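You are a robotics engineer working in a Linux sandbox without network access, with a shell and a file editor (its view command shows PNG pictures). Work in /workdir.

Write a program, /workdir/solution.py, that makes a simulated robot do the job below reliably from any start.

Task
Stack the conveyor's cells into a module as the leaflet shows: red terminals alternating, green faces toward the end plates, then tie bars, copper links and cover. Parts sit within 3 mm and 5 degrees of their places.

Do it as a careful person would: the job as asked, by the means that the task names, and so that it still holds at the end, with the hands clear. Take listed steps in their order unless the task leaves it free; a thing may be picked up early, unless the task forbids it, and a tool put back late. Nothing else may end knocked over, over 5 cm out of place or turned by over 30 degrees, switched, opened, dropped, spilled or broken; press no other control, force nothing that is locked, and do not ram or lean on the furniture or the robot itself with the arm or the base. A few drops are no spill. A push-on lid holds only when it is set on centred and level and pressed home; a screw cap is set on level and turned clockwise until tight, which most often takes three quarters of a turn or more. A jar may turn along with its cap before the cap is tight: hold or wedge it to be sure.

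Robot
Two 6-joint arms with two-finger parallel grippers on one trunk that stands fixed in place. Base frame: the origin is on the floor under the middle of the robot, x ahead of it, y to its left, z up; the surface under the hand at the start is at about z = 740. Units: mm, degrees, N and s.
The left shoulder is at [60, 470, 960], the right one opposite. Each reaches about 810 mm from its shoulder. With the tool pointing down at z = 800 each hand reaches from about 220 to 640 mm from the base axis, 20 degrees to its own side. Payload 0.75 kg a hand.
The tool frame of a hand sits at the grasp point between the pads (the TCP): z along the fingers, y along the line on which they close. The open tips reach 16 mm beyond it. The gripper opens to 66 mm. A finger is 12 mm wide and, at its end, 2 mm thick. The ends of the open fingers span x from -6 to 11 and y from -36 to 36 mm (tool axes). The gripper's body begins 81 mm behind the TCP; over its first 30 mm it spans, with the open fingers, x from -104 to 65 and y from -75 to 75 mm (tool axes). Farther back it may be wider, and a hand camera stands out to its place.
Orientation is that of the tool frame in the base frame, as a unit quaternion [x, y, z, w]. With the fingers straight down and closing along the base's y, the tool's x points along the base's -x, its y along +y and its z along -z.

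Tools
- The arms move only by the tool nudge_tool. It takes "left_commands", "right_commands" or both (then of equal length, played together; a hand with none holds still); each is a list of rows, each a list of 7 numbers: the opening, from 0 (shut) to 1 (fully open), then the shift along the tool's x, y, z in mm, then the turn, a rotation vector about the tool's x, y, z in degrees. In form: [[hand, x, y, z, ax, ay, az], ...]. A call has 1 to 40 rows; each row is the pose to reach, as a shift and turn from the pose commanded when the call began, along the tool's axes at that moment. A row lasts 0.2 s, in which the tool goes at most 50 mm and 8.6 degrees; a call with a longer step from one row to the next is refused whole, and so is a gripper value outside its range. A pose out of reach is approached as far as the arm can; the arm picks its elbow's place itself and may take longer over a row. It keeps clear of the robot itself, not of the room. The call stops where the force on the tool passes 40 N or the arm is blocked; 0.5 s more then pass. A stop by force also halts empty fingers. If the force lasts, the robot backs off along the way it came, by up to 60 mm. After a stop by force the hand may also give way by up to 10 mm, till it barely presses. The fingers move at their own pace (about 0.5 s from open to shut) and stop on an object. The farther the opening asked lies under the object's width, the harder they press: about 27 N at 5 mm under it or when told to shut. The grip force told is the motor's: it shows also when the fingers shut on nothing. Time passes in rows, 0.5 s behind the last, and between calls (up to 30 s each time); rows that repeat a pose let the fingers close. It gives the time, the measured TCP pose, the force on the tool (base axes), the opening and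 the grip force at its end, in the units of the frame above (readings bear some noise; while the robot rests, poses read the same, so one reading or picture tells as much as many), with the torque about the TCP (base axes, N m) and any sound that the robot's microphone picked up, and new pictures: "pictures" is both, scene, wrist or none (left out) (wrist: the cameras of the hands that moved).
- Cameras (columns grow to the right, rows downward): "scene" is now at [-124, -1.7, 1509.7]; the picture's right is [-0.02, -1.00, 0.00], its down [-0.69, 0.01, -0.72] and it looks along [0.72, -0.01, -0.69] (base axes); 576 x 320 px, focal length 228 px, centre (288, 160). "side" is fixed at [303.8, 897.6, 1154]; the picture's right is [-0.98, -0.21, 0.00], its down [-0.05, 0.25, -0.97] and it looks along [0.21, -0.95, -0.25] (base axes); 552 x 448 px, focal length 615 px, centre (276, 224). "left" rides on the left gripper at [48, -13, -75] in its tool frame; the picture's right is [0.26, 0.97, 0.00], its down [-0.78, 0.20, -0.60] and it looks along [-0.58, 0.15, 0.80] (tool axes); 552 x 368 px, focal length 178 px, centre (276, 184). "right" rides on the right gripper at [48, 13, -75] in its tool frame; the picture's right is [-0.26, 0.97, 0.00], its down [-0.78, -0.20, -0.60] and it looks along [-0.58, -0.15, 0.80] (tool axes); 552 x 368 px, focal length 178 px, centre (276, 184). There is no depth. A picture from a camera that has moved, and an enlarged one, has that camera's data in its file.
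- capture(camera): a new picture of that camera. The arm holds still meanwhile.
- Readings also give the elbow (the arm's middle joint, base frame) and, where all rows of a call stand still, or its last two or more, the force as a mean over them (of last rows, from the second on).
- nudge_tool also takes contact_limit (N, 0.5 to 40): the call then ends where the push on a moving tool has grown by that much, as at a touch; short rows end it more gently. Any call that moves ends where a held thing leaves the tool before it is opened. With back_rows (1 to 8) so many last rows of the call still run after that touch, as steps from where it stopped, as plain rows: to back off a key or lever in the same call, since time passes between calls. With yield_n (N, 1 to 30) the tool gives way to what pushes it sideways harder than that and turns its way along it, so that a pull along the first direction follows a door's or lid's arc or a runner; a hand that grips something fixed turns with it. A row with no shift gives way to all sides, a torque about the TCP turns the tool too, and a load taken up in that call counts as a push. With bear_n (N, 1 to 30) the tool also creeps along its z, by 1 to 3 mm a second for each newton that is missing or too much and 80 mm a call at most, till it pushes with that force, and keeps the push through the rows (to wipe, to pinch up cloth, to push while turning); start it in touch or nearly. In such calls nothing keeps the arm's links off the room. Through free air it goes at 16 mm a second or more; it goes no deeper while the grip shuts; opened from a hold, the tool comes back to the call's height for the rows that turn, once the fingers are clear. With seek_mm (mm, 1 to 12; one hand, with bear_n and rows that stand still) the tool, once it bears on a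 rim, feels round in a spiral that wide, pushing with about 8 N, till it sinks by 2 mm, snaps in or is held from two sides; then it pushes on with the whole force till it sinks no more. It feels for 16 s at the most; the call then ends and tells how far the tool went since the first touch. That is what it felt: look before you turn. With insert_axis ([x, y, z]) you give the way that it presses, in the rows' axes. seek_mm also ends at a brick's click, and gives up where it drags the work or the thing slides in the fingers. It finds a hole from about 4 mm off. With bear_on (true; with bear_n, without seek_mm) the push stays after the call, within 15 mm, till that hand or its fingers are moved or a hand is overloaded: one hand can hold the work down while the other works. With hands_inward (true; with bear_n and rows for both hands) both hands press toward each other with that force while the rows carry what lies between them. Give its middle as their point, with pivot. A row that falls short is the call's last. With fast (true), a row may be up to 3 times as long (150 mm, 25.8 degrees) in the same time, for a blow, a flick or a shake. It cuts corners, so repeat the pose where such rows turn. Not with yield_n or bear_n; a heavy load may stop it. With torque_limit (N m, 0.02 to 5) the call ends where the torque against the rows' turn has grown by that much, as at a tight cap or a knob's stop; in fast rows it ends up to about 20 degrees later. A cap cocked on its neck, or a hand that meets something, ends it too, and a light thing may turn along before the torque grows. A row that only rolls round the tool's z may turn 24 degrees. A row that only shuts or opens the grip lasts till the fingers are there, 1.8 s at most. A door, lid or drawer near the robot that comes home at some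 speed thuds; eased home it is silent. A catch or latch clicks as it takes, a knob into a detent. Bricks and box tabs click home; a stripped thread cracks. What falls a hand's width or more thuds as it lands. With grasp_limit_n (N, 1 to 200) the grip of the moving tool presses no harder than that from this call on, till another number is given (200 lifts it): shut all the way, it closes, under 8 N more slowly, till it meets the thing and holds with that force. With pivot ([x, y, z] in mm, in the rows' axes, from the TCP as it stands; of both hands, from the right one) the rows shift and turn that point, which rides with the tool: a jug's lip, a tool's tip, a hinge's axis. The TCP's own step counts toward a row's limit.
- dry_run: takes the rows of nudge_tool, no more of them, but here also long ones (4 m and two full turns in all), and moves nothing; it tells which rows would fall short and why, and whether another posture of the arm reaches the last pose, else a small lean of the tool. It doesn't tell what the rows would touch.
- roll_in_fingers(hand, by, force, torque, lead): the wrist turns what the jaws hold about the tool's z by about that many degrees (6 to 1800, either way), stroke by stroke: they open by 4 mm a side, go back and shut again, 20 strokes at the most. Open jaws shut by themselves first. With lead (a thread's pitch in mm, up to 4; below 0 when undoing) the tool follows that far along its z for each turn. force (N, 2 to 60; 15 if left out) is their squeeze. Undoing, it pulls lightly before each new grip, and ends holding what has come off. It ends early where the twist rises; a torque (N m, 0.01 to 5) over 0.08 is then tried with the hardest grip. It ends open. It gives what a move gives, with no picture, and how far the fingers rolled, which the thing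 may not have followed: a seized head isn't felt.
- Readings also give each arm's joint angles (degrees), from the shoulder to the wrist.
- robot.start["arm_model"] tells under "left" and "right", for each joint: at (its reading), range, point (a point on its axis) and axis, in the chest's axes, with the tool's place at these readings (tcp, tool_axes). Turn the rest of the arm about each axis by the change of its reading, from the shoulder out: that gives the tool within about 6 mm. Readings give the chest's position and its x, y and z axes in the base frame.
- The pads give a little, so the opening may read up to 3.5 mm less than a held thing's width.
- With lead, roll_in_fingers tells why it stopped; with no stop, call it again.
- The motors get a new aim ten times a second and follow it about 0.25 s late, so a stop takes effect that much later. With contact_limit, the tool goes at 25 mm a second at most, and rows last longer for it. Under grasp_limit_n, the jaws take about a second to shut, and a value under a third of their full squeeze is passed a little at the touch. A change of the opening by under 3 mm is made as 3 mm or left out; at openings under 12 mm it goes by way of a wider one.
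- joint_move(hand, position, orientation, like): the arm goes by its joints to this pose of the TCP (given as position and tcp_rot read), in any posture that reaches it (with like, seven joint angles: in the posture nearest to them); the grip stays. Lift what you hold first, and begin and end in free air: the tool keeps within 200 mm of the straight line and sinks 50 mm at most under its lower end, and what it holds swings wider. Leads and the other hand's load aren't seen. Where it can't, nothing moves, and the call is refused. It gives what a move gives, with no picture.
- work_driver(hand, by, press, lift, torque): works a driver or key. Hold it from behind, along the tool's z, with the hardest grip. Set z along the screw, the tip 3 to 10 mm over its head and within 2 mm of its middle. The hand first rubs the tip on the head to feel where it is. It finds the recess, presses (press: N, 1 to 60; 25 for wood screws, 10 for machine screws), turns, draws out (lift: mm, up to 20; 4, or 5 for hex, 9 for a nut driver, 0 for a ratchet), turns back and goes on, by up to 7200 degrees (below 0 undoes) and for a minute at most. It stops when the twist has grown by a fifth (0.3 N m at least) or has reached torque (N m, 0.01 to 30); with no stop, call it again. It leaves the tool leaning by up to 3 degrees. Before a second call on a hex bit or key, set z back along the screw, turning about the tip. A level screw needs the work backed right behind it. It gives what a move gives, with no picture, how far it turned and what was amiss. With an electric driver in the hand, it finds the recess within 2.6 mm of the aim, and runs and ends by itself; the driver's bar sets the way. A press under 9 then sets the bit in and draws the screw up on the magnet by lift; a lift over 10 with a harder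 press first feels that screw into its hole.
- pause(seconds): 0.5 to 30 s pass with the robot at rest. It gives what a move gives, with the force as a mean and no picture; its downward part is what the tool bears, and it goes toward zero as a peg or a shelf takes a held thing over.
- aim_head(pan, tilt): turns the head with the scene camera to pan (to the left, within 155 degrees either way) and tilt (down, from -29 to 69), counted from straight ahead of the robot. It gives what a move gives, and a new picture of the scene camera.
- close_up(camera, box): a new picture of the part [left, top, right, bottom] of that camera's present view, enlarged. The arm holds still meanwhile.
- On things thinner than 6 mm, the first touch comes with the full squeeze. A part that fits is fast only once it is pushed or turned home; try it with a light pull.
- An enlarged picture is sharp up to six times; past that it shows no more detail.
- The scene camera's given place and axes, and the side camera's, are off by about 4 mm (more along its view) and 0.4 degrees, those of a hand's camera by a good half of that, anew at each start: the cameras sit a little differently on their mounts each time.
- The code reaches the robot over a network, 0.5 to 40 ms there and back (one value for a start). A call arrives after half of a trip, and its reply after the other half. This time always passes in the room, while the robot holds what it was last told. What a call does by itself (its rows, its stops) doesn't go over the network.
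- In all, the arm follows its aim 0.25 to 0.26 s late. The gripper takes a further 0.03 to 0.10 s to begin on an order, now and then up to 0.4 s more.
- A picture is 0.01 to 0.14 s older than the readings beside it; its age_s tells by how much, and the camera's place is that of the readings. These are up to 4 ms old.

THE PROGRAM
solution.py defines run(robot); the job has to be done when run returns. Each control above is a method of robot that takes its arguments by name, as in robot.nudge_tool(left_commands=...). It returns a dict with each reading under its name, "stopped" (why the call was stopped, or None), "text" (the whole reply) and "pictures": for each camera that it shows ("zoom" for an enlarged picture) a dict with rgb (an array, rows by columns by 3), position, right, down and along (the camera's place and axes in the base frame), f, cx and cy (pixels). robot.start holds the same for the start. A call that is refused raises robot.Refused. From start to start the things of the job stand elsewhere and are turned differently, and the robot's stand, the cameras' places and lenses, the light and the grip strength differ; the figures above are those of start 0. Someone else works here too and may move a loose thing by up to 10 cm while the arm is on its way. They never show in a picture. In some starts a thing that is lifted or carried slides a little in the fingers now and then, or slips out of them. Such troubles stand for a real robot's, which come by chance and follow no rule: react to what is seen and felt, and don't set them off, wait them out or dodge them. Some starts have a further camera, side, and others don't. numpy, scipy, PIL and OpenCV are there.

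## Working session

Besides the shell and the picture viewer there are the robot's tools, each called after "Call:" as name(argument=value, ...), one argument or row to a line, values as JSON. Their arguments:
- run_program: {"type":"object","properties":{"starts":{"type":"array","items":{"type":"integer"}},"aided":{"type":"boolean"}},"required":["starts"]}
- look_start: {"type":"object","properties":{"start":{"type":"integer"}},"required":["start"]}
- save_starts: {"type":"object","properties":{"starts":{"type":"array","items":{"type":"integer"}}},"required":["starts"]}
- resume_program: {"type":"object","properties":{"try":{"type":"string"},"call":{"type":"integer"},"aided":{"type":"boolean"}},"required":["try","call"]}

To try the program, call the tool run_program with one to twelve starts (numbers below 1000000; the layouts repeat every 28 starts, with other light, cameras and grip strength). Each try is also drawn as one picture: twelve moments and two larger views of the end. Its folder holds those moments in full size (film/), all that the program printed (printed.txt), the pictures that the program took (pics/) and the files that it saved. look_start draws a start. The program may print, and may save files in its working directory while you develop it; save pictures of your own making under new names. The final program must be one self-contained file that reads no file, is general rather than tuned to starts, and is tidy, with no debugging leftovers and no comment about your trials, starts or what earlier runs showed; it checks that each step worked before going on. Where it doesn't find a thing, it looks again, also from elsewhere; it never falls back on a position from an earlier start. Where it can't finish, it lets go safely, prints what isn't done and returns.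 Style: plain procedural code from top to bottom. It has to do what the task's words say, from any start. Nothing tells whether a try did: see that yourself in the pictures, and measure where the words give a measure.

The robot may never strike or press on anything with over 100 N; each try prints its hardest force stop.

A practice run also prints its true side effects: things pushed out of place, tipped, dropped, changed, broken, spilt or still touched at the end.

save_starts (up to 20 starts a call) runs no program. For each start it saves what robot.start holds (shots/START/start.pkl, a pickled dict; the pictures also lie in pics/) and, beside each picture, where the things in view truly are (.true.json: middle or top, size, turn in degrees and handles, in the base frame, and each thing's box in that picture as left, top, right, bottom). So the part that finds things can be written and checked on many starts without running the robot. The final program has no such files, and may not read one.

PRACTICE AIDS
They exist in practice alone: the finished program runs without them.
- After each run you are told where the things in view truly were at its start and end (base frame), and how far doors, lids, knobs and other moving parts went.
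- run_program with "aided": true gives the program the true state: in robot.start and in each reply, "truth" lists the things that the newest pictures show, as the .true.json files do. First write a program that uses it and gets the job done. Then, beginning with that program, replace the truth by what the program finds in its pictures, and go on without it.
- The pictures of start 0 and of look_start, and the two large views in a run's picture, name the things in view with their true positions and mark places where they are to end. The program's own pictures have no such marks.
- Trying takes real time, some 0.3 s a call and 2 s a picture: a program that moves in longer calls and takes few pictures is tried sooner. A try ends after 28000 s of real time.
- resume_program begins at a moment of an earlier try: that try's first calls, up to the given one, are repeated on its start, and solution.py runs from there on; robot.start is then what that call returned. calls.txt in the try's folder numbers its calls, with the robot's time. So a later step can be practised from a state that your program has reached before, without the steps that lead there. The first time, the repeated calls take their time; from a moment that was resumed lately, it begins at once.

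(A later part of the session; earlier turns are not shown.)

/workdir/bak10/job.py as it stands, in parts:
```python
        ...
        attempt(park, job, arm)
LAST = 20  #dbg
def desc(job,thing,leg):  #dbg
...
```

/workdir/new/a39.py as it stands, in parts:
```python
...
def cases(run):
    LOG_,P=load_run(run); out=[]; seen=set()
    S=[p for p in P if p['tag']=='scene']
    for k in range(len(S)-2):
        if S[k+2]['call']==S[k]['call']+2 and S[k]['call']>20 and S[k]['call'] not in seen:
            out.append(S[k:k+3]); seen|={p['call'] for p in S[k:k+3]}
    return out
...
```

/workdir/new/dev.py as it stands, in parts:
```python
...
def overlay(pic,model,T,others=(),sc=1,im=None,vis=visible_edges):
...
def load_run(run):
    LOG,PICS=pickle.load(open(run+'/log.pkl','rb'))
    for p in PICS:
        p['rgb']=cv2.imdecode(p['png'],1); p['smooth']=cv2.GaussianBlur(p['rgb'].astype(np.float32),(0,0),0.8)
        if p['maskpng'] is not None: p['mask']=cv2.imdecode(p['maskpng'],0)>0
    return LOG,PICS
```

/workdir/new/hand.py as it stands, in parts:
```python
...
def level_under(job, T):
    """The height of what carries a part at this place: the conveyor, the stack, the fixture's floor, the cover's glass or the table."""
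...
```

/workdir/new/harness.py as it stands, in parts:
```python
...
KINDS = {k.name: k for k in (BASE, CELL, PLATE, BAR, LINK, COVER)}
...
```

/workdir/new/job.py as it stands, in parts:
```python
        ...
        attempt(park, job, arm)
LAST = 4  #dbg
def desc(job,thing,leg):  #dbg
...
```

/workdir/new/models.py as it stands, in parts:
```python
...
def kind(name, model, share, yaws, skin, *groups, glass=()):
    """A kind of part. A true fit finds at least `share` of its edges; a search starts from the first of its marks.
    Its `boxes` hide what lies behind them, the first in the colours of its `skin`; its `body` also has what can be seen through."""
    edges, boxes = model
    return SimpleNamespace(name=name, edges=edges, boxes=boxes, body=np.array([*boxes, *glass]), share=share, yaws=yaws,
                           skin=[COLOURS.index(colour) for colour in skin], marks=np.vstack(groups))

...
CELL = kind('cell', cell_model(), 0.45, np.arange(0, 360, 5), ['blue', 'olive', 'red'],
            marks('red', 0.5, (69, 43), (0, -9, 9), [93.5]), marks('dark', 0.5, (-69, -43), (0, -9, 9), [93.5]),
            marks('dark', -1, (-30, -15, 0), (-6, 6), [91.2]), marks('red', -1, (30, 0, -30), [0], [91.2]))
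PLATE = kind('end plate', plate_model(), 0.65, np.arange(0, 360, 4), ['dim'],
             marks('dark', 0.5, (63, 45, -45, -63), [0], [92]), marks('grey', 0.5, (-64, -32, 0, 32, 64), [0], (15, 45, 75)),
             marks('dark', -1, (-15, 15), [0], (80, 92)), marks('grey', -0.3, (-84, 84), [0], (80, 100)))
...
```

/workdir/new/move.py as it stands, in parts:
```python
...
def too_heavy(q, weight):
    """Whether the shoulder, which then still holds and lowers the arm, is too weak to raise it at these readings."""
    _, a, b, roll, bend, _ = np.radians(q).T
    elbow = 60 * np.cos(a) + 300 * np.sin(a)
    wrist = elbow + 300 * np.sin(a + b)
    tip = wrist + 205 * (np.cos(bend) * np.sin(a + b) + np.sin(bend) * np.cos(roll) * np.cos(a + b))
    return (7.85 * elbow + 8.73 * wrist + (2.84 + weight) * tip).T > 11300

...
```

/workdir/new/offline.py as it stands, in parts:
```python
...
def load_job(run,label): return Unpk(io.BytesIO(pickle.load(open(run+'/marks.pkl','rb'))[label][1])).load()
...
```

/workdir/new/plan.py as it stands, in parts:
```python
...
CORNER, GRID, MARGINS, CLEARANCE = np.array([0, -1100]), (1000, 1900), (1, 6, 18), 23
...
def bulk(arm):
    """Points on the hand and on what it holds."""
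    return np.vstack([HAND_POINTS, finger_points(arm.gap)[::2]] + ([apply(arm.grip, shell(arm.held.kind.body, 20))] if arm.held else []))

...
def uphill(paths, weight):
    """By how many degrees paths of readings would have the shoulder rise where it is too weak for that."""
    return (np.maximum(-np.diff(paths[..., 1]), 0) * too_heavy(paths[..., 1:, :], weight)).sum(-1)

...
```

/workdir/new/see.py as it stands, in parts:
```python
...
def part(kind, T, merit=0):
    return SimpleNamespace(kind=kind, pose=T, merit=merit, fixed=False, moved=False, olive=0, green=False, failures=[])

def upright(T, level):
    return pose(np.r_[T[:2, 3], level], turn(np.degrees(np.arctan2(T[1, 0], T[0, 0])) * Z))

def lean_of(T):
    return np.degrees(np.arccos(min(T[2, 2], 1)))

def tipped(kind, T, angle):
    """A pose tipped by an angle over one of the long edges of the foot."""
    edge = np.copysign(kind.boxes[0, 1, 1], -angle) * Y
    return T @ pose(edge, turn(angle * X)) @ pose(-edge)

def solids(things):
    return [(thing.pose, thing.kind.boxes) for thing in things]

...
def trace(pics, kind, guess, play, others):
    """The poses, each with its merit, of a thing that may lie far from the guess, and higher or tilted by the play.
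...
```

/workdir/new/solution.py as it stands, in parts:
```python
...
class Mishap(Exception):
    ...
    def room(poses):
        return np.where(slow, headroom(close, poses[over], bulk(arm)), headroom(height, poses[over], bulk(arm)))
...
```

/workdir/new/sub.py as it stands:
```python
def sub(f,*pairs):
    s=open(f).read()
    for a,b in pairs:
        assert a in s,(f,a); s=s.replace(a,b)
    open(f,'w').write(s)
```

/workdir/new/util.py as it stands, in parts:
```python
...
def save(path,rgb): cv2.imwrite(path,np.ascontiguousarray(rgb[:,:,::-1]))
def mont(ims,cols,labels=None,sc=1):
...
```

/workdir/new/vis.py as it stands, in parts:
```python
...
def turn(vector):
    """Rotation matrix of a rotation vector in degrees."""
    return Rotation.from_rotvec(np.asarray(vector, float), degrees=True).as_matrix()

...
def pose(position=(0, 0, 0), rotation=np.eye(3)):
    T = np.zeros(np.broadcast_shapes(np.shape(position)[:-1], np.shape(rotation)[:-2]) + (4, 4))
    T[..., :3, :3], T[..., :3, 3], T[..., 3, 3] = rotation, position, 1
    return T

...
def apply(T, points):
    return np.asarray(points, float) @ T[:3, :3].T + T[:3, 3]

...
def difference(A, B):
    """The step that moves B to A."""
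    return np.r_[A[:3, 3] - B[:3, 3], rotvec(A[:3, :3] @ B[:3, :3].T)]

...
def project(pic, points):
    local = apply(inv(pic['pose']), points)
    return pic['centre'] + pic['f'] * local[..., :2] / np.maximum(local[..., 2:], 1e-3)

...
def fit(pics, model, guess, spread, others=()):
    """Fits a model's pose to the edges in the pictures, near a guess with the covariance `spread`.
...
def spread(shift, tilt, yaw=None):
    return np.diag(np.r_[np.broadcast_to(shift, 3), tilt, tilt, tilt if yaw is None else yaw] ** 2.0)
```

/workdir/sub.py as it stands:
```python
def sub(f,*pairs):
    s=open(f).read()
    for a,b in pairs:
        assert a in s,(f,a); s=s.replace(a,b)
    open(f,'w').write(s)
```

```bash
cd /workdir && mkdir -p bak11 && cp vis.py models.py arm.py see.py move.py plan.py hand.py find.py job.py harness.py bak11/ && cat new/a42.py a39.py offline.py; cat harness.py; cat exp_h.py; cat tmp/sA.txt tmp/sB.txt
```

```text
"""track_down on recorded losses"""
import os; os.chdir('/workdir')
from a39 import *
import find as F
for run,k,kind,at,yaw in (('034_start75',0,CELL,(384,-134),None),('034_start69',1,CELL,(343,261),None),('029_start13',0,CELL,(382,253),None),('032_start36',1,PLATE,(654,-45),None),('034_start49',1,CELL,(542,152),None),('032_start51',0,CELL,(529,112),None),('034_start49',0,CELL,(406,165),None),('034_start69',0,PLATE,(460,-63),None),('032_start36',0,CELL,(340,328),None)):
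    LOG_,P=load_run('runs/'+run); pics=cases('runs/'+run)[k]
    job=load_job('runs/'+run,'end'); job.misses=[]
    prev=[p for p in P if p['call']<pics[0]['call'] and p['tag']!='scene'][-1]
    T=min((T for n,T in prev['things'] if n==kind.name),key=lambda T:np.linalg.norm(T[:2,3]-at)).copy()
    if run=='034_start75': T=pose((0,0,0),turn(-20*Z))@T
    T[:2,3]=at; thing=part(kind,T,1); job.lost=[thing]; job.stack=job.stack[:sum(np.abs((U-job.base.pose)[:2,3]).max()<120 and U[2,3]>760 and U[2,3]<770 for n,U in pics[0]['things'])]
    job.things=[job.base]+[part(KINDS[n],U) for n,U in pics[0]['things'][1:]]
    t=time.time(); print(run,kind.name,at); F.track_down(job,pics,thing); print('   %.1fs'%(time.time()-t))
    if not job.lost:
        p=max(pics,key=lambda p:-np.abs(project(p,thing.pose[:3,3]+[0,0,20])-np.array(p['rgb'].shape[1::-1])/2).max())
        im=overlay(p,kind,thing.pose,solids(job.things[:-1]),im=p['rgb'].copy()); c=np.clip(project(p,thing.pose[:3,3]+[0,0,20]).astype(int)-(130,110),0,np.array(im.shape[1::-1])-(260,200))
        globals().setdefault('ims',[]).append((im[c[1]:c[1]+200,c[0]:c[0]+260].copy(),run))
save('tmp/m.png',mont([i[0] for i in ims],4,[i[1] for i in ims],1.2))
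"""cases of lost things: first overview after each LOST"""
from offline import *
import re,glob
def cases(run):
    LOG_,P=load_run(run); out=[]; seen=set()
    S=[p for p in P if p['tag']=='scene']
    for k in range(len(S)-2):
        if S[k+2]['call']==S[k]['call']+2 and S[k]['call']>20 and S[k]['call'] not in seen:
            out.append(S[k:k+3]); seen|={p['call'] for p in S[k:k+3]}
    return out
if __name__=='__main__':
    ims=[]
    for run,k,j in (('034_start75',0,1),('034_start69',1,0),('029_start13',0,0),('032_start36',1,1),('030_start39',0,1),('034_start49',1,0),('032_start51',0,0),('034_start68',0,0)):
        c=cases('runs/'+run); print(run,[g[0]['call'] for g in c])
        ims.append((c[k][j]['rgb'],'%s %d'%(run,c[k][j]['call'])))
    save('tmp/m.png',mont([i[0] for i in ims],2,[i[1] for i in ims],1.0))
"""offline helpers: job from a run's mark"""
import builtins, pickle, io, time
builtins.LOG=[]; builtins.keep=lambda *a,**k:None; builtins.mark=lambda *a:None
from job import *
from dev import load_run, overlay, save, mont
np.set_printoptions(suppress=True,linewidth=200,precision=2)
KINDS={k.name:k for k in (BASE,CELL,PLATE,BAR,LINK,COVER)}
class Unpk(pickle.Unpickler):
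    def persistent_load(s,i): return KINDS.get(i)
def load_job(run,label): return Unpk(io.BytesIO(pickle.load(open(run+'/marks.pkl','rb'))[label][1])).load()
def show(run,calls,cols=3,sc=0.75,over=True,kinds=None):
    LOG,P=load_run(run); ims=[]
    for p in P:
        if p['call'] in calls:
            im=p['rgb'].copy(); th=[(KINDS[n],T) for n,T in p['things']]
            if over:
                for k,T in th:
                    if kinds is None or k.name in kinds: im=overlay(p,k,T,[(U,j.boxes) for j,U in th if U is not T],im=im)
            ims.append((im,'%s %d'%(p['tag'],p['call'])))
    save('tmp/m.png',mont([i[0] for i in ims],cols,[i[1] for i in ims],sc))
def calls(run): return [(p['tag'][0],p['call']) for p in pickle.load(open(run+'/log.pkl','rb'))[1]]
import sys, pickle, traceback, base64, zlib, io, time
np.set_printoptions(suppress=True, linewidth=200, precision=2)
KINDS = {k.name: k for k in (BASE, CELL, PLATE, BAR, LINK, COVER)}
LOG, PICS, MARKS, JOBS = [], [], {}, []
class Counted:
    def __init__(s, robot, calls): s.r, s.calls, s.Refused, s.start, s.time, s.wall, s.t0 = robot, calls, robot.Refused, robot.start, 0, {}, time.time()
    def __getattr__(s, name):
        def call(**kw):
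            s.calls += 1
            t0 = time.time()
            reply = getattr(s.r, name)(**kw)
            s.wall[name] = s.wall.get(name, 0) + time.time() - t0
            s.time = reply.get('time_s', s.time)
            extra = [l for l in reply.get('text', '').splitlines() if not l.startswith(('time_s', 'left_', 'right_', 'chest', 'head pan', 'left joints', 'right joints', 'stops so'))]
            if extra and 'time_s' in reply: print('   >>', s.calls, name, ' | '.join(extra)[:400])
            return reply
        return call
class Pk(pickle.Pickler):
    def persistent_id(s, o):
        if isinstance(o, Counted): return 'robot'
        if isinstance(o, SimpleNamespace) and KINDS.get(getattr(o, 'name', None)) is o: return o.name
        if isinstance(o, np.ndarray) and o.ndim == 3 and o.size > 50000: return 'none'
class Unpk(pickle.Unpickler):
    def persistent_load(s, i): return ROBOT if i == 'robot' else KINDS.get(i)
def mark(job, label):
    b = io.BytesIO(); Pk(b).dump(job)
    while label in MARKS: label += "'"
    MARKS[label] = (ROBOT.calls, b.getvalue()); JOBS[:] = [job]
    print('== %s call %d t %.0f wall %.0f cpu %.0f' % (label, ROBOT.calls, ROBOT.time, time.time() - ROBOT.t0, time.process_time()), {k: round(v) for k, v in ROBOT.wall.items()})
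def keep(tag, pic, **more):
    PICS.append(dict(tag=tag, call=ROBOT.calls, **{k: v for k, v in pic.items() if k not in ('smooth', 'maps', 'rgb', 'mask')}, **more,
                     png=cv2.imencode('.jpg', pic['rgb'], [1, 95])[1], maskpng=cv2.imencode('.png', pic['mask'].astype(np.uint8))[1] if 'mask' in pic else None))
real_run = run
def one_thread():
    import ctypes, os
    print('env', {k: v for k, v in os.environ.items() if 'THREAD' in k}, cv2.getNumThreads(), os.cpu_count())
        lib = ctypes.CDLL(path)
        for name in ('scipy_openblas_set_num_threads64_', 'scipy_openblas_set_num_threads'):
            if hasattr(lib, name): print(name, getattr(lib, name.replace('set', 'get'))()); getattr(lib, name)(1)
    cv2.setNumThreads(1)
def run(robot):
    global ROBOT
    ROBOT = Counted(robot, RESUME[0] if RESUME else 0)
    out, sys.stdout = sys.stdout, open('out.txt', 'w', buffering=1)
    try:
        try: one_thread()
        except Exception as e: print(e)
        if RESUME: go_on(Unpk(io.BytesIO(zlib.decompress(base64.b64decode(RESUME[1])))).load())
        else: real_run(ROBOT)
    except Exception:
        traceback.print_exc(file=sys.stdout); out.write('EXC ' + traceback.format_exc().splitlines()[-1][:150] + '\n')
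    finally:
        if JOBS: mark(JOBS[0], 'end')
        sys.stdout.close(); sys.stdout = out
        pickle.dump(MARKS, open('marks.pkl', 'wb')); pickle.dump((LOG, PICS), open('log.pkl', 'wb'))
def topple(job, thing, slot, angle, lanes):
    keep_lanes = job.lanes
    if not lanes: job.lanes = job.lanes[:0]
    leg = plan(job, thing, slot, job.things, [job.base]); arm = leg.arm
    job.lanes = keep_lanes
    print('TOPPLE', desc(job, thing, leg), angle)
    make_room(job, arm)
    take(job, arm, thing, leg.grasp)
    goal = leg.goal
    if thing.kind is CELL and not lanes: goal = job.base.pose @ pose((-150, 60, 0)) @ pose(rotation=turn(90 * Z) if goal[1,0]>0 else turn(-90*Z)); goal = goal @ pose(rotation=turn(-70*Z))
    if thing.kind is CELL and lanes: goal = thing.pose.copy(); goal = arm.source
    convey(job, arm, lifted(goal, 20) @ inv(arm.grip))
    lower(job, arm, goal)
    glide(job, arm, lifted(tipped(thing.kind, goal, angle), 1) @ inv(arm.grip), learn=False)
    arm.held = None
    set_gap(job, arm, 66)
    glide(job, arm, backed(lifted(tool(arm), 30), 60), learn=False)
    lose(job, thing); search(job)
** 1:1 58s 20 legs 28 calls 523 <P:r c15 L30x q51H>54(101,-394,0)> HIT [29.0, 40.0, 46.0, 27.0, -10.0, 57.0, 57.0, 28
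** 5:1 148s 20 legs 30 calls 585 C:l c22 D12L30a5 q47H>58H(-139,83,0) | P:r c15 DRAGL30a10 q53H>46(141,-36,0)
** 7:1 94s 20 legs 28 calls 480 P:l c28 L45a14 q51H>62H(199,349,0)
** 0:1 111s 20 legs 30 calls 546 P:r c15 DRAGL30x q55H>40(161,-116,0)
** 4:1 110s 20 legs 25 calls 497 P:r c30 DRAGL38x q55H>39(161,-161,0) | K:r c23 L8 q46>23(-119,-251,0)
** 6:1 88s 20 legs 26 calls 502 P:r c19 DRAGL45x q57H>32(142,-152,0) | P:r c27 DRAGL52a20 q62H>41(162,-121,0)
```

```bash
cd /workdir && cat sim.py; grep -n -B12 -A6 "HIT" tmp/sim1:1.txt | head -80
```

```text
"""kinematic simulation of go_on on surveyed states: sim.py start[:seed]..."""
import sys, os, contextlib, traceback
from offline import *
import job as J, find as F, hand as H, plan as PL, move as M
from a12b import torque
MODS=(J,F,H,PL,M)
def patch(name,f):
    for m in MODS:
        if hasattr(m,name): setattr(m,name,f)
def state(s,rng):
    for pre,label in (('027','seen'),('025','seen'),('022','end'),('024','s0')):
        if os.path.exists('runs/%s_start%s'%(pre,s)):
            job=load_job('runs/%s_start%s'%(pre,s),label); break
    for t in job.things:
        t.failures=[]; t.merit=1; t.moved=False; t.green=bool(t.green)
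        if t.kind is CELL: t.pose[2,3]=BELT
    job.robot=SimpleNamespace(Refused=KeyboardInterrupt); job.lost=[]; job.misses=[]; job.searched=True; job.greens=2; job.slots=slots(job); job.stack=[]
    job.furniture=[(pose(),np.array([ROBOT_DECK]))]
    for t in job.things: t.olive=getattr(t,'olive',0)
    job.scene['smooth']=np.zeros((330,590,3))
    with contextlib.redirect_stdout(io.StringIO()): F.furnish(job,loose(job,CELL))
    job.table[0,0]=-193
    for a in job.arms:
        a.error=rng.normal(size=15)*np.r_[.7,.6,.6,1.6,1,1.6,0,0,0,0,0,0,4,4,2]; a.true=SAG+PLAY*rng.normal(size=6)*0.4; a.limit=rng.uniform(11.4,12.2)
        a.offset=pose(); a.q=reading_for(a,park_pose(a)); a.parked=True; a.held=None; a.gap=66; a.bias=SAG.copy(); a.adrift=False
    job.floor=None; job.sliding=False; job.rng=rng; job.calls=0; job.rows=0; job.worst=99; job.reply={'left_force':0,'right_force':0,'left_finger_force':0,'right_finger_force':0}
    return job
def note(job,reply=None):
    for arm in job.arms:
        if arm.held: arm.held.pose=tool(arm)@arm.grip
def send(job,arm,commands):
    commands=np.array(commands); noise=job.rng.normal(size=6)*JITTER*0.8; job.calls+=1+len(commands)//40; job.rows+=len(commands); path=[]
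    sag=centres(SimpleNamespace(**{**vars(arm),'bias':arm.true}),commands)-commands
    for c,s in zip(commands,sag):
        q=np.clip(arm.q,c-s+noise-PLAY,c-s+noise+PLAY)
        if q[1]<arm.q[1] and torque(q*[1,0,1,1,1,1]+[0,arm.q[1],0,0,0,0],load(arm))>arm.limit and not job.sliding: q[1]=arm.q[1]
        if arm.held and job.floor is not None:
            below=job.floor-(tool(arm,q)@arm.grip)[2,3]
            if below>0: q[1]+=below/slopes(arm)[2,1]
        arm.q=q; path.append(q)
    if strain(np.array(path)).max()>6: print('STRAIN',np.array(path)[strain(np.array(path)).argmax()].round())
    if job.floor is None and len(commands)>12:
        height=relief(job,apart_from(job.things,arm.held))[0]; T=tool(arm,np.array(path))
        room=headroom(height,T,np.vstack([HAND_POINTS,finger_points(arm.gap)[::2]]))
        if arm.held: room=np.minimum(room,headroom(height,T,apply(arm.grip,shell(arm.held.kind.body,20))))
        if arm.held and arm.held.kind.hinges: F_=T@arm.grip; print('CARRY',arm.held.kind.name[0],len(F_),'room %.0f'%room[3:-4].min(),'tilt %.0f'%max(map(lean_of,F_)),(F_[::3,2,3]-TABLE).round().astype(int).tolist())
        if room[3:-4].min()<0: print('HIT',room.round().tolist())
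    note(job)
real_follow=M.follow
def follow(job,arm,legs,speed,learn=True,watch=None):
    if watch: print('PAUSES',len(pauses(arm,np.vstack([paced(arm,leg,speed) for leg in legs]))))
    real_follow(job,arm,legs,speed,learn)
def jump(job,arm,q): arm.q=q.copy(); arm.adrift=False; return True
def set_gap(job,arm,gap): arm.opening=gap/66; arm.gap=gap if gap else job.width; job.calls+=1
def sight(job,arm,thing): arm.gap=arm.opening*66; thing.pose=moved(thing.pose,job.rng.normal(size=6)*(1.2,1.2,0.3,0,0,0.3)); return True
def sight_held(job,arm,pic):
    if job.askew is not None: arm.grip=arm.gripped=job.askew; job.askew=None; note(job)
    if job.rng.random()<0.05: arm.grip=inv(tool(arm))@lifted(arm.held.pose,-4); note(job)
    return True
real=dict(set_down=H.set_down,take=H.take,lower=H.lower,insert=H.insert)
def take(job,arm,thing,grasp): job.askew=inv(grasp.reach) if thing.kind is PLATE and not grasp.seats and job.rng.random()<.7 else None; job.width=grasp.width; job.floor=None; arm.gap=grasp.gap; real['take'](job,arm,thing,grasp)
def set_down(job,arm,goal,dragged=False):
    job.sliding=dragged; real['set_down'](job,arm,goal,dragged)
def lower(job,arm,goal):
    job.floor=goal[2,3]; job.sliding=False
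    try: return real['lower'](job,arm,goal)
    finally: job.floor=None
def sight_module(job,arm,mates,points): job.floor=job.seat
def insert(job,arm,slot,seat):
    job.seat=seat[2,3]
    try: real['insert'](job,arm,slot,seat)
    finally: job.floor=None
def search(job):
    job.searched=True
    for t in job.lost: t.pose=upright(t.pose,level_under(job,t.pose))
    job.things+=job.lost; job.lost=[]
for n,f in dict(follow=follow,set_down=set_down,note=note,send=send,jump=jump,set_gap=set_gap,sight=sight,sight_held=sight_held,take=take,lower=lower,insert=insert,sight_module=sight_module,
                search=search,inspect=lambda *a:True,wrist_picture=lambda *a:None).items(): patch(n,f)
J.LAST=20
if __name__=='__main__':
  for arg in sys.argv[1:]:
    s,seed=(arg+':0').split(':')[:2]; job=state(s,np.random.default_rng(int(seed)*100+int(s)))
    t0=time.time(); buf=io.StringIO(); LOG.clear()
    with contextlib.redirect_stdout(buf):
        try: J.go_on(job)
        except Exception: traceback.print_exc(file=buf); print('EXC')
    open('tmp/sim%s.txt'%arg,'w').write(buf.getvalue()); out=[]; n_=0
    for l in buf.getvalue().splitlines():
        if l.startswith('PLAN'):
            n_+=1; w=l.split(); n='C' if 'cell' in l else 'P' if 'plate' in l else 'B' if 'bar' in l else 'K' if 'link' in l else 'V'; last=n+':'+' '.join(w[1:5])
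            if int(w[2][1:])>19 or 'DRAG' in l: out.append(last)
        elif l.startswith(('NO','Not','EXC','carry:','set_down:','park:','give_up','lower:','HIT','STRAIN')): out.append('<%s> %s'%(last,l[:50]))
    print('**',arg,'%.0fs'%(time.time()-t0),len(job.stack),'legs',n_,'calls',job.calls,' | '.join(out)[:900],flush=True)
250-  hunt 2 [ 0.05 -0.23 -0.13 -0.26  0.3   0.09]
251-  sink 4.7 2.1
252-  down [-0.69 -0.29  0.07  0.27 -0.29 -0.16]
253-PLAN r c15 L30x q51H>54(101,-394,0) end plate [ 640.58 -163.6   740.  ]
254-  travel left 99.0 [[50.0, 32.0, 84.0], [50.0, 32.0, 84.0], [-8.0, 96.0, 93.0], [-8.0, 96.0, 93.0]] 
255-  travel right 37.0 [[-9.0, 98.0, 92.0], [-9.0, 98.0, 92.0], [46.0, 53.0, 58.0], [46.0, 53.0, 58.0]] 
256-  hunt 0 [ 0.6   0.75  1.34  0.16 -0.24  0.1 ]
257-  hunt 1 [-0.17 -0.47  0.06 -0.18  0.62 -0.29]
258-  gap 22 0 [ 0.03  0.4  -0.13 -0.31 -0.62  0.16]
259-  routes [(23, 17), (24, 19), (22, 34), None, None, None]
260-  travel right 23.0 [[51.0, 48.0, 58.0], [51.0, 43.0, 63.0], [53.0, 40.0, 113.0], [54.0, 43.0, 109.0]] 
261-CARRY e 40 room -10 tilt 6 [30, 30, 57, 48, 47, 47, 45, 45, 45, 45, 44, 51, 20, 20]
262:HIT [29.0, 40.0, 46.0, 27.0, -10.0, 57.0, 57.0, 28.0, 28.0, 27.0, 27.0, 27.0, 26.0, 26.0, 25.0, 25.0, 25.0, 24.0, 24.0, 24.0, 24.0, 24.0, 24.0, 24.0, 23.0, 24.0, 23.0, 23.0, 34.0, 34.0, 44.0, 44.0, 44.0, 51.0, 38.0, 26.0, 20.0, 20.0, 20.0, 20.0]
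263-  hunt 0 [ 1.83 -1.08  0.56 -0.12 -0.46 -0.18]
264-  sink 6.4 3.5
265-  set [-3.62  1.12 -0.    0.13  0.87  0.18]
266-PLAN r c6 L15 q28>46H end plate [ 536.46 -531.63  740.  ]
267-  travel right 26.0 [[56.0, 33.0, 118.0], [56.0, 33.0, 118.0], [23.0, 90.0, 60.0], [23.0, 90.0, 60.0]] 
268-  hunt 0 [ 0.19  0.33 -0.16  0.03 -0.09  0.07]
```

```bash
cd /workdir && python3 - <<'E'
from sub import sub
sub('sim.py',("        if room[3:-4].min()<0: print('HIT',room.round().tolist())",
"""        if room[3:-4].min()<0:
            print('HIT',room.round().tolist()); k=3+room[3:-4].argmin(); pts=apply(T[k],bulk(arm)); h=height[np.clip(pts[:,0]-CORNER[0]+.5,0,999).astype(int),np.clip(pts[:,1]-CORNER[1]+.5,0,1899).astype(int)]; j=(pts[:,2]-h).argmin()
            print('   at',bulk(arm)[j],pts[j],h[j],'path',[(apply(U,bulk(arm)[j])).round().tolist() for U in T[max(k-3,0):k+3]],np.array(path)[max(k-3,0):k+3].round().tolist(),[(t.kind.name,t.pose[:3,3].round().tolist()) for t in job.things if np.linalg.norm(t.pose[:2,3]-pts[j,:2])<150])"""))
E
timeout 550 python3 sim.py 1:1; grep -A1 HIT tmp/sim1:1.txt; cat tmp/sA.txt tmp/sB.txt
```

```text
** 1:1 101s 20 legs 28 calls 523 <P:r c15 L30x q51H>54(101,-394,0)> HIT [29.0, 40.0, 46.0, 27.0, -10.0, 57.0, 57.0, 28
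HIT [29.0, 40.0, 46.0, 27.0, -10.0, 57.0, 57.0, 28.0, 28.0, 27.0, 27.0, 27.0, 26.0, 26.0, 25.0, 25.0, 25.0, 24.0, 24.0, 24.0, 24.0, 24.0, 24.0, 24.0, 23.0, 24.0, 23.0, 23.0, 34.0, 34.0, 44.0, 44.0, 44.0, 51.0, 38.0, 26.0, 20.0, 20.0, 20.0, 20.0]
   at [-55.23 -85.7  113.67] [ 622.29 -106.55  729.7 ] 740.0 path [[643.0, -80.0, 780.0], [643.0, -80.0, 786.0], [636.0, -88.0, 767.0], [622.0, -107.0, 730.0], [631.0, -116.0, 797.0], [624.0, -135.0, 797.0]] [[32.0, 51.0, 44.0, -18.0, 62.0, -145.0], [32.0, 51.0, 43.0, -18.0, 63.0, -145.0], [32.0, 51.0, 46.0, -19.0, 62.0, -145.0], [31.0, 51.0, 52.0, -19.0, 59.0, -143.0], [30.0, 40.0, 61.0, -20.0, 56.0, -141.0], [29.0, 37.0, 67.0, -21.0, 53.0, -139.0]] [('end plate', [640.0, -165.0, 765.0])]
** 1:1 58s 20 legs 28 calls 523 <P:r c15 L30x q51H>54(101,-394,0)> HIT [29.0, 40.0, 46.0, 27.0, -10.0, 57.0, 57.0, 28
** 5:1 148s 20 legs 30 calls 585 C:l c22 D12L30a5 q47H>58H(-139,83,0) | P:r c15 DRAGL30a10 q53H>46(141,-36,0)
** 7:1 94s 20 legs 28 calls 480 P:l c28 L45a14 q51H>62H(199,349,0)
** 9:1 69s 20 legs 30 calls 538 P:r c23 DRAGL60a10 q64H>51(142,-76,0)
** 0:1 111s 20 legs 30 calls 546 P:r c15 DRAGL30x q55H>40(161,-116,0)
** 4:1 110s 20 legs 25 calls 497 P:r c30 DRAGL38x q55H>39(161,-161,0) | K:r c23 L8 q46>23(-119,-251,0)
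** 6:1 88s 20 legs 26 calls 502 P:r c19 DRAGL45x q57H>32(142,-152,0) | P:r c27 DRAGL52a20 q62H>41(162,-121,0)
** 8:1 54s 20 legs 28 calls 541 P:r c23 DRAGL52x q60H>42H(141,13,0) | P:r c13 DRAGL23x q47H>43H(161,-137,0)
```

```bash
cd /workdir && python3 - <<'E'
from sub import sub
sub('plan.py',("    return (np.maximum(-np.diff(paths[..., 1]), 0) * too_heavy(paths[..., 1:, :], weight)).sum(-1)",
"    heavy = too_heavy(paths, weight)\n    return (np.maximum(-np.diff(paths[..., 1]), 0) * (heavy[..., :-1] | heavy[..., 1:])).sum(-1)"))
sub('job.py',("LAST = 4  #dbg","LAST = 20  #dbg"))
E
cp plan.py job.py new/; ls new; timeout 550 python3 sim.py 1:1; grep -A1 HIT tmp/sim1:1.txt; cat tmp/sA.txt tmp/sB.txt
```

```text
a.py
a1.py
a10.py
a11.py
a12.py
a12b.py
a13.py
a14.py
a15.py
a16.py
a17.py
a18.py
a19.py
a2.py
a20.py
a21.py
a22.py
a23.py
a24.py
a25.py
a26.py
a27.py
a28.py
a29.py
a3.py
a30.py
a31.py
a32.py
a33.py
a34.py
a35.py
a36.py
a37.py
a38.py
a39.py
a4.py
a40.py
a41.py
a42.py
a5.py
a6.py
a7.py
a8.py
a9.py
arm.py
ba0.py
ba1.py
build.py
cal1.py
cal2.py
dev.py
dry.py
exp_a.py
exp_b.py
exp_c.py
exp_d.py
exp_e.py
exp_f.py
exp_g.py
exp_h.py
fake.py
find.py
g2.py
g_base.py
g_cell.py
g_parts.py
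hand.py
harness.py
job.py
kin.py
lint.py
models.py
mont.py
move.py
offline.py
plan.py
plot.py
see.py
sim.py
sim_plan.py
solution.py
sub.py
t1.py
t2.py
top.py
util.py
vis.py
** 1:1 104s 20 legs 28 calls 536 
** 1:1 58s 20 legs 28 calls 523 <P:r c15 L30x q51H>54(101,-394,0)> HIT [29.0, 40.0, 46.0, 27.0, -10.0, 57.0, 57.0, 28
** 5:1 148s 20 legs 30 calls 585 C:l c22 D12L30a5 q47H>58H(-139,83,0) | P:r c15 DRAGL30a10 q53H>46(141,-36,0)
** 7:1 94s 20 legs 28 calls 480 P:l c28 L45a14 q51H>62H(199,349,0)
** 9:1 69s 20 legs 30 calls 538 P:r c23 DRAGL60a10 q64H>51(142,-76,0)
** 11:1 137s 20 legs 31 calls 566 P:r c20 L38x q47H>53(-39,38,24)
** 0:1 111s 20 legs 30 calls 546 P:r c15 DRAGL30x q55H>40(161,-116,0)
** 4:1 110s 20 legs 25 calls 497 P:r c30 DRAGL38x q55H>39(161,-161,0) | K:r c23 L8 q46>23(-119,-251,0)
** 6:1 88s 20 legs 26 calls 502 P:r c19 DRAGL45x q57H>32(142,-152,0) | P:r c27 DRAGL52a20 q62H>41(162,-121,0)
** 8:1 54s 20 legs 28 calls 541 P:r c23 DRAGL52x q60H>42H(141,13,0) | P:r c13 DRAGL23x q47H>43H(161,-137,0)
** 10:1 126s 20 legs 28 calls 528 P:r c20 DRAGL52x q61H>36(141,-48,0)
```

```bash
cd /workdir && pkill -f sim.py; cat tmp/sA.txt tmp/sB.txt | cut -c1-150; cp new/see.py new/find.py . && cp new/a42.py . && rm -rf new && cat > a43.py <<'E'
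"""all finds of trace on recorded losses"""
from a39 import *
import sys
CASES=(('034_start75',0,CELL,(384,-134),None),('034_start69',1,CELL,(343,261),None),('029_start13',0,CELL,(382,253),None),('032_start36',1,PLATE,(654,-45),None),('034_start49',1,CELL,(542,152),None),('032_start51',0,CELL,(529,112),None),('034_start49',0,CELL,(406,165),None),('034_start69',0,PLATE,(460,-63),None),('032_start36',0,CELL,(340,328),None))
ims=[]
for run,k,kind,at,yaw in [CASES[int(a)] for a in sys.argv[1:]]:
    LOG_,P=load_run('runs/'+run); pics=cases('runs/'+run)[k]
    job=load_job('runs/'+run,'end'); job.misses=[]
    prev=[p for p in P if p['call']<pics[0]['call'] and p['tag']!='scene'][-1]
    T=min((T for n,T in prev['things'] if n==kind.name),key=lambda T:np.linalg.norm(T[:2,3]-at)).copy()
    if run=='034_start75': T=pose((0,0,0),turn(-20*Z))@T
    T[:2,3]=at; thing=part(kind,T,1); job.lost=[thing]; job.stack=job.stack[:sum(np.abs((U-job.base.pose)[:2,3]).max()<120 and U[2,3]>760 and U[2,3]<770 for n,U in pics[0]['things'])]
    job.things=[job.base]+[part(KINDS[n],U) for n,U in pics[0]['things'][1:]]
    below=upright(T,level_under(job,T)); t=time.time()
    finds=[(m,U,a,play) for play,a in ((0.3,0),(5,0),(5,-28),(5,28),(5,-90),(5,90)) for m,U in trace(pics,kind,tipped(kind,below,a),play,solids(job.things))]
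    finds.sort(key=lambda f:-f[0]); print(run,at,'%.1fs'%(time.time()-t)); shown=[]
    for m,U,a,play in finds:
        if any(np.abs(difference(U,V)).max()<6 for V in shown) or len(shown)>=4: continue
        shown.append(U); _,share,info=fit(pics,kind,U,spread(1,1),solids(job.things))
        print('  %.2f'%m,a,play,U[:3,3].round(),'lean %.0f'%lean_of(U),'share %.2f'%share,'info %.0f'%np.trace(info[:3,:3]),'low %.0f'%apply(U,list(product(*kind.boxes[0].T)))[:,2].min())
        p=max(pics,key=lambda p:-np.abs(project(p,U[:3,3]+[0,0,20])-np.array(p['rgb'].shape[1::-1])/2).max())
        im=overlay(p,kind,U,solids(job.things),im=p['rgb'].copy()); c=np.clip(project(p,np.r_[at,800]).astype(int)-(110,110),0,np.array(im.shape[1::-1])-(220,200))
        ims.append((im[c[1]:c[1]+200,c[0]:c[0]+220].copy(),'%s %.2f %d'%(run[4:],m,lean_of(U))))
save('tmp/m.png',mont([i[0] for i in ims],4,[i[1] for i in ims],1.5))
E
python3 a43.py 1 3 5 6
```

```text
** 1:1 58s 20 legs 28 calls 523 <P:r c15 L30x q51H>54(101,-394,0)> HIT [29.0, 40.0, 46.0, 27.0, -10.0, 57.0, 57.0, 28
** 5:1 148s 20 legs 30 calls 585 C:l c22 D12L30a5 q47H>58H(-139,83,0) | P:r c15 DRAGL30a10 q53H>46(141,-36,0)
** 7:1 94s 20 legs 28 calls 480 P:l c28 L45a14 q51H>62H(199,349,0)
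** 9:1 69s 20 legs 30 calls 538 P:r c23 DRAGL60a10 q64H>51(142,-76,0)
** 11:1 137s 20 legs 31 calls 566 P:r c20 L38x q47H>53(-39,38,24)
** 13:1 123s 20 legs 25 calls 511 
** 15:1 73s 20 legs 28 calls 537 P:r c27 L60a10 q60H>64H(181,-49,0)
** 0:1 111s 20 legs 30 calls 546 P:r c15 DRAGL30x q55H>40(161,-116,0)
** 4:1 110s 20 legs 25 calls 497 P:r c30 DRAGL38x q55H>39(161,-161,0) | K:r c23 L8 q46>23(-119,-251,0)
** 6:1 88s 20 legs 26 calls 502 P:r c19 DRAGL45x q57H>32(142,-152,0) | P:r c27 DRAGL52a20 q62H>41(162,-121,0)
** 8:1 54s 20 legs 28 calls 541 P:r c23 DRAGL52x q60H>42H(141,13,0) | P:r c13 DRAGL23x q47H>43H(161,-137,0)
** 10:1 126s 20 legs 28 calls 528 P:r c20 DRAGL52x q61H>36(141,-48,0)
** 12:1 163s 20 legs 34 calls 616 P:r c22 DRAGL52x q60H>42H(141,93,0) | C:r c24 D37L45a11 q51H>57H(-17,-477,0) | C:l c24 D28L30a5 q47H>53H(-50,448,50)
034_start69 (343, 261) 16.3s
  0.77 90 5 [308. 261. 808.] lean 87 share 0.63 info 20 low 794
  0.75 90 5 [311. 262. 805.] lean 93 share 0.77 info 19 low 782
  0.66 0 5 [317. 259. 800.] lean 10 share 0.67 info 113 low 797
  0.64 28 5 [311. 252. 811.] lean 9 share 0.65 info 114 low 806
032_start36 (654, -45) 17.3s
  0.50 90 5 [ 761. -130.  757.] lean 86 share 0.71 info 23 low 745
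  0.50 -28 5 [ 787. -180.  744.] lean 27 share 0.62 info 54 low 729
  0.49 28 5 [ 751. -172.  744.] lean 33 share 0.73 info 23 low 730
  0.42 28 5 [610. -31. 746.] lean 23 share 0.66 info 53 low 727
032_start51 (529, 112) 18.0s
  0.39 -90 5 [570. 122. 803.] lean 104 share 0.57 info 16 low 765
  0.36 90 5 [568. 170. 803.] lean 96 share 0.46 info 16 low 774
  0.32 -90 5 [626.  93. 807.] lean 91 share 0.38 info 16 low 781
  0.32 90 5 [570. 122. 803.] lean 104 share 0.47 info 19 low 764
034_start49 (406, 165) 18.9s
  0.72 0 5 [396. 161. 805.] lean 5 share 0.73 info 140 low 801
  0.71 0 0.3 [406. 170. 791.] lean 2 share 0.72 info 130 low 790
  0.56 0 5 [393. 164. 810.] lean 10 share 0.57 info 107 low 797
  0.50 28 5 [351. 176. 796.] lean 34 share 0.59 info 86 low 783
```

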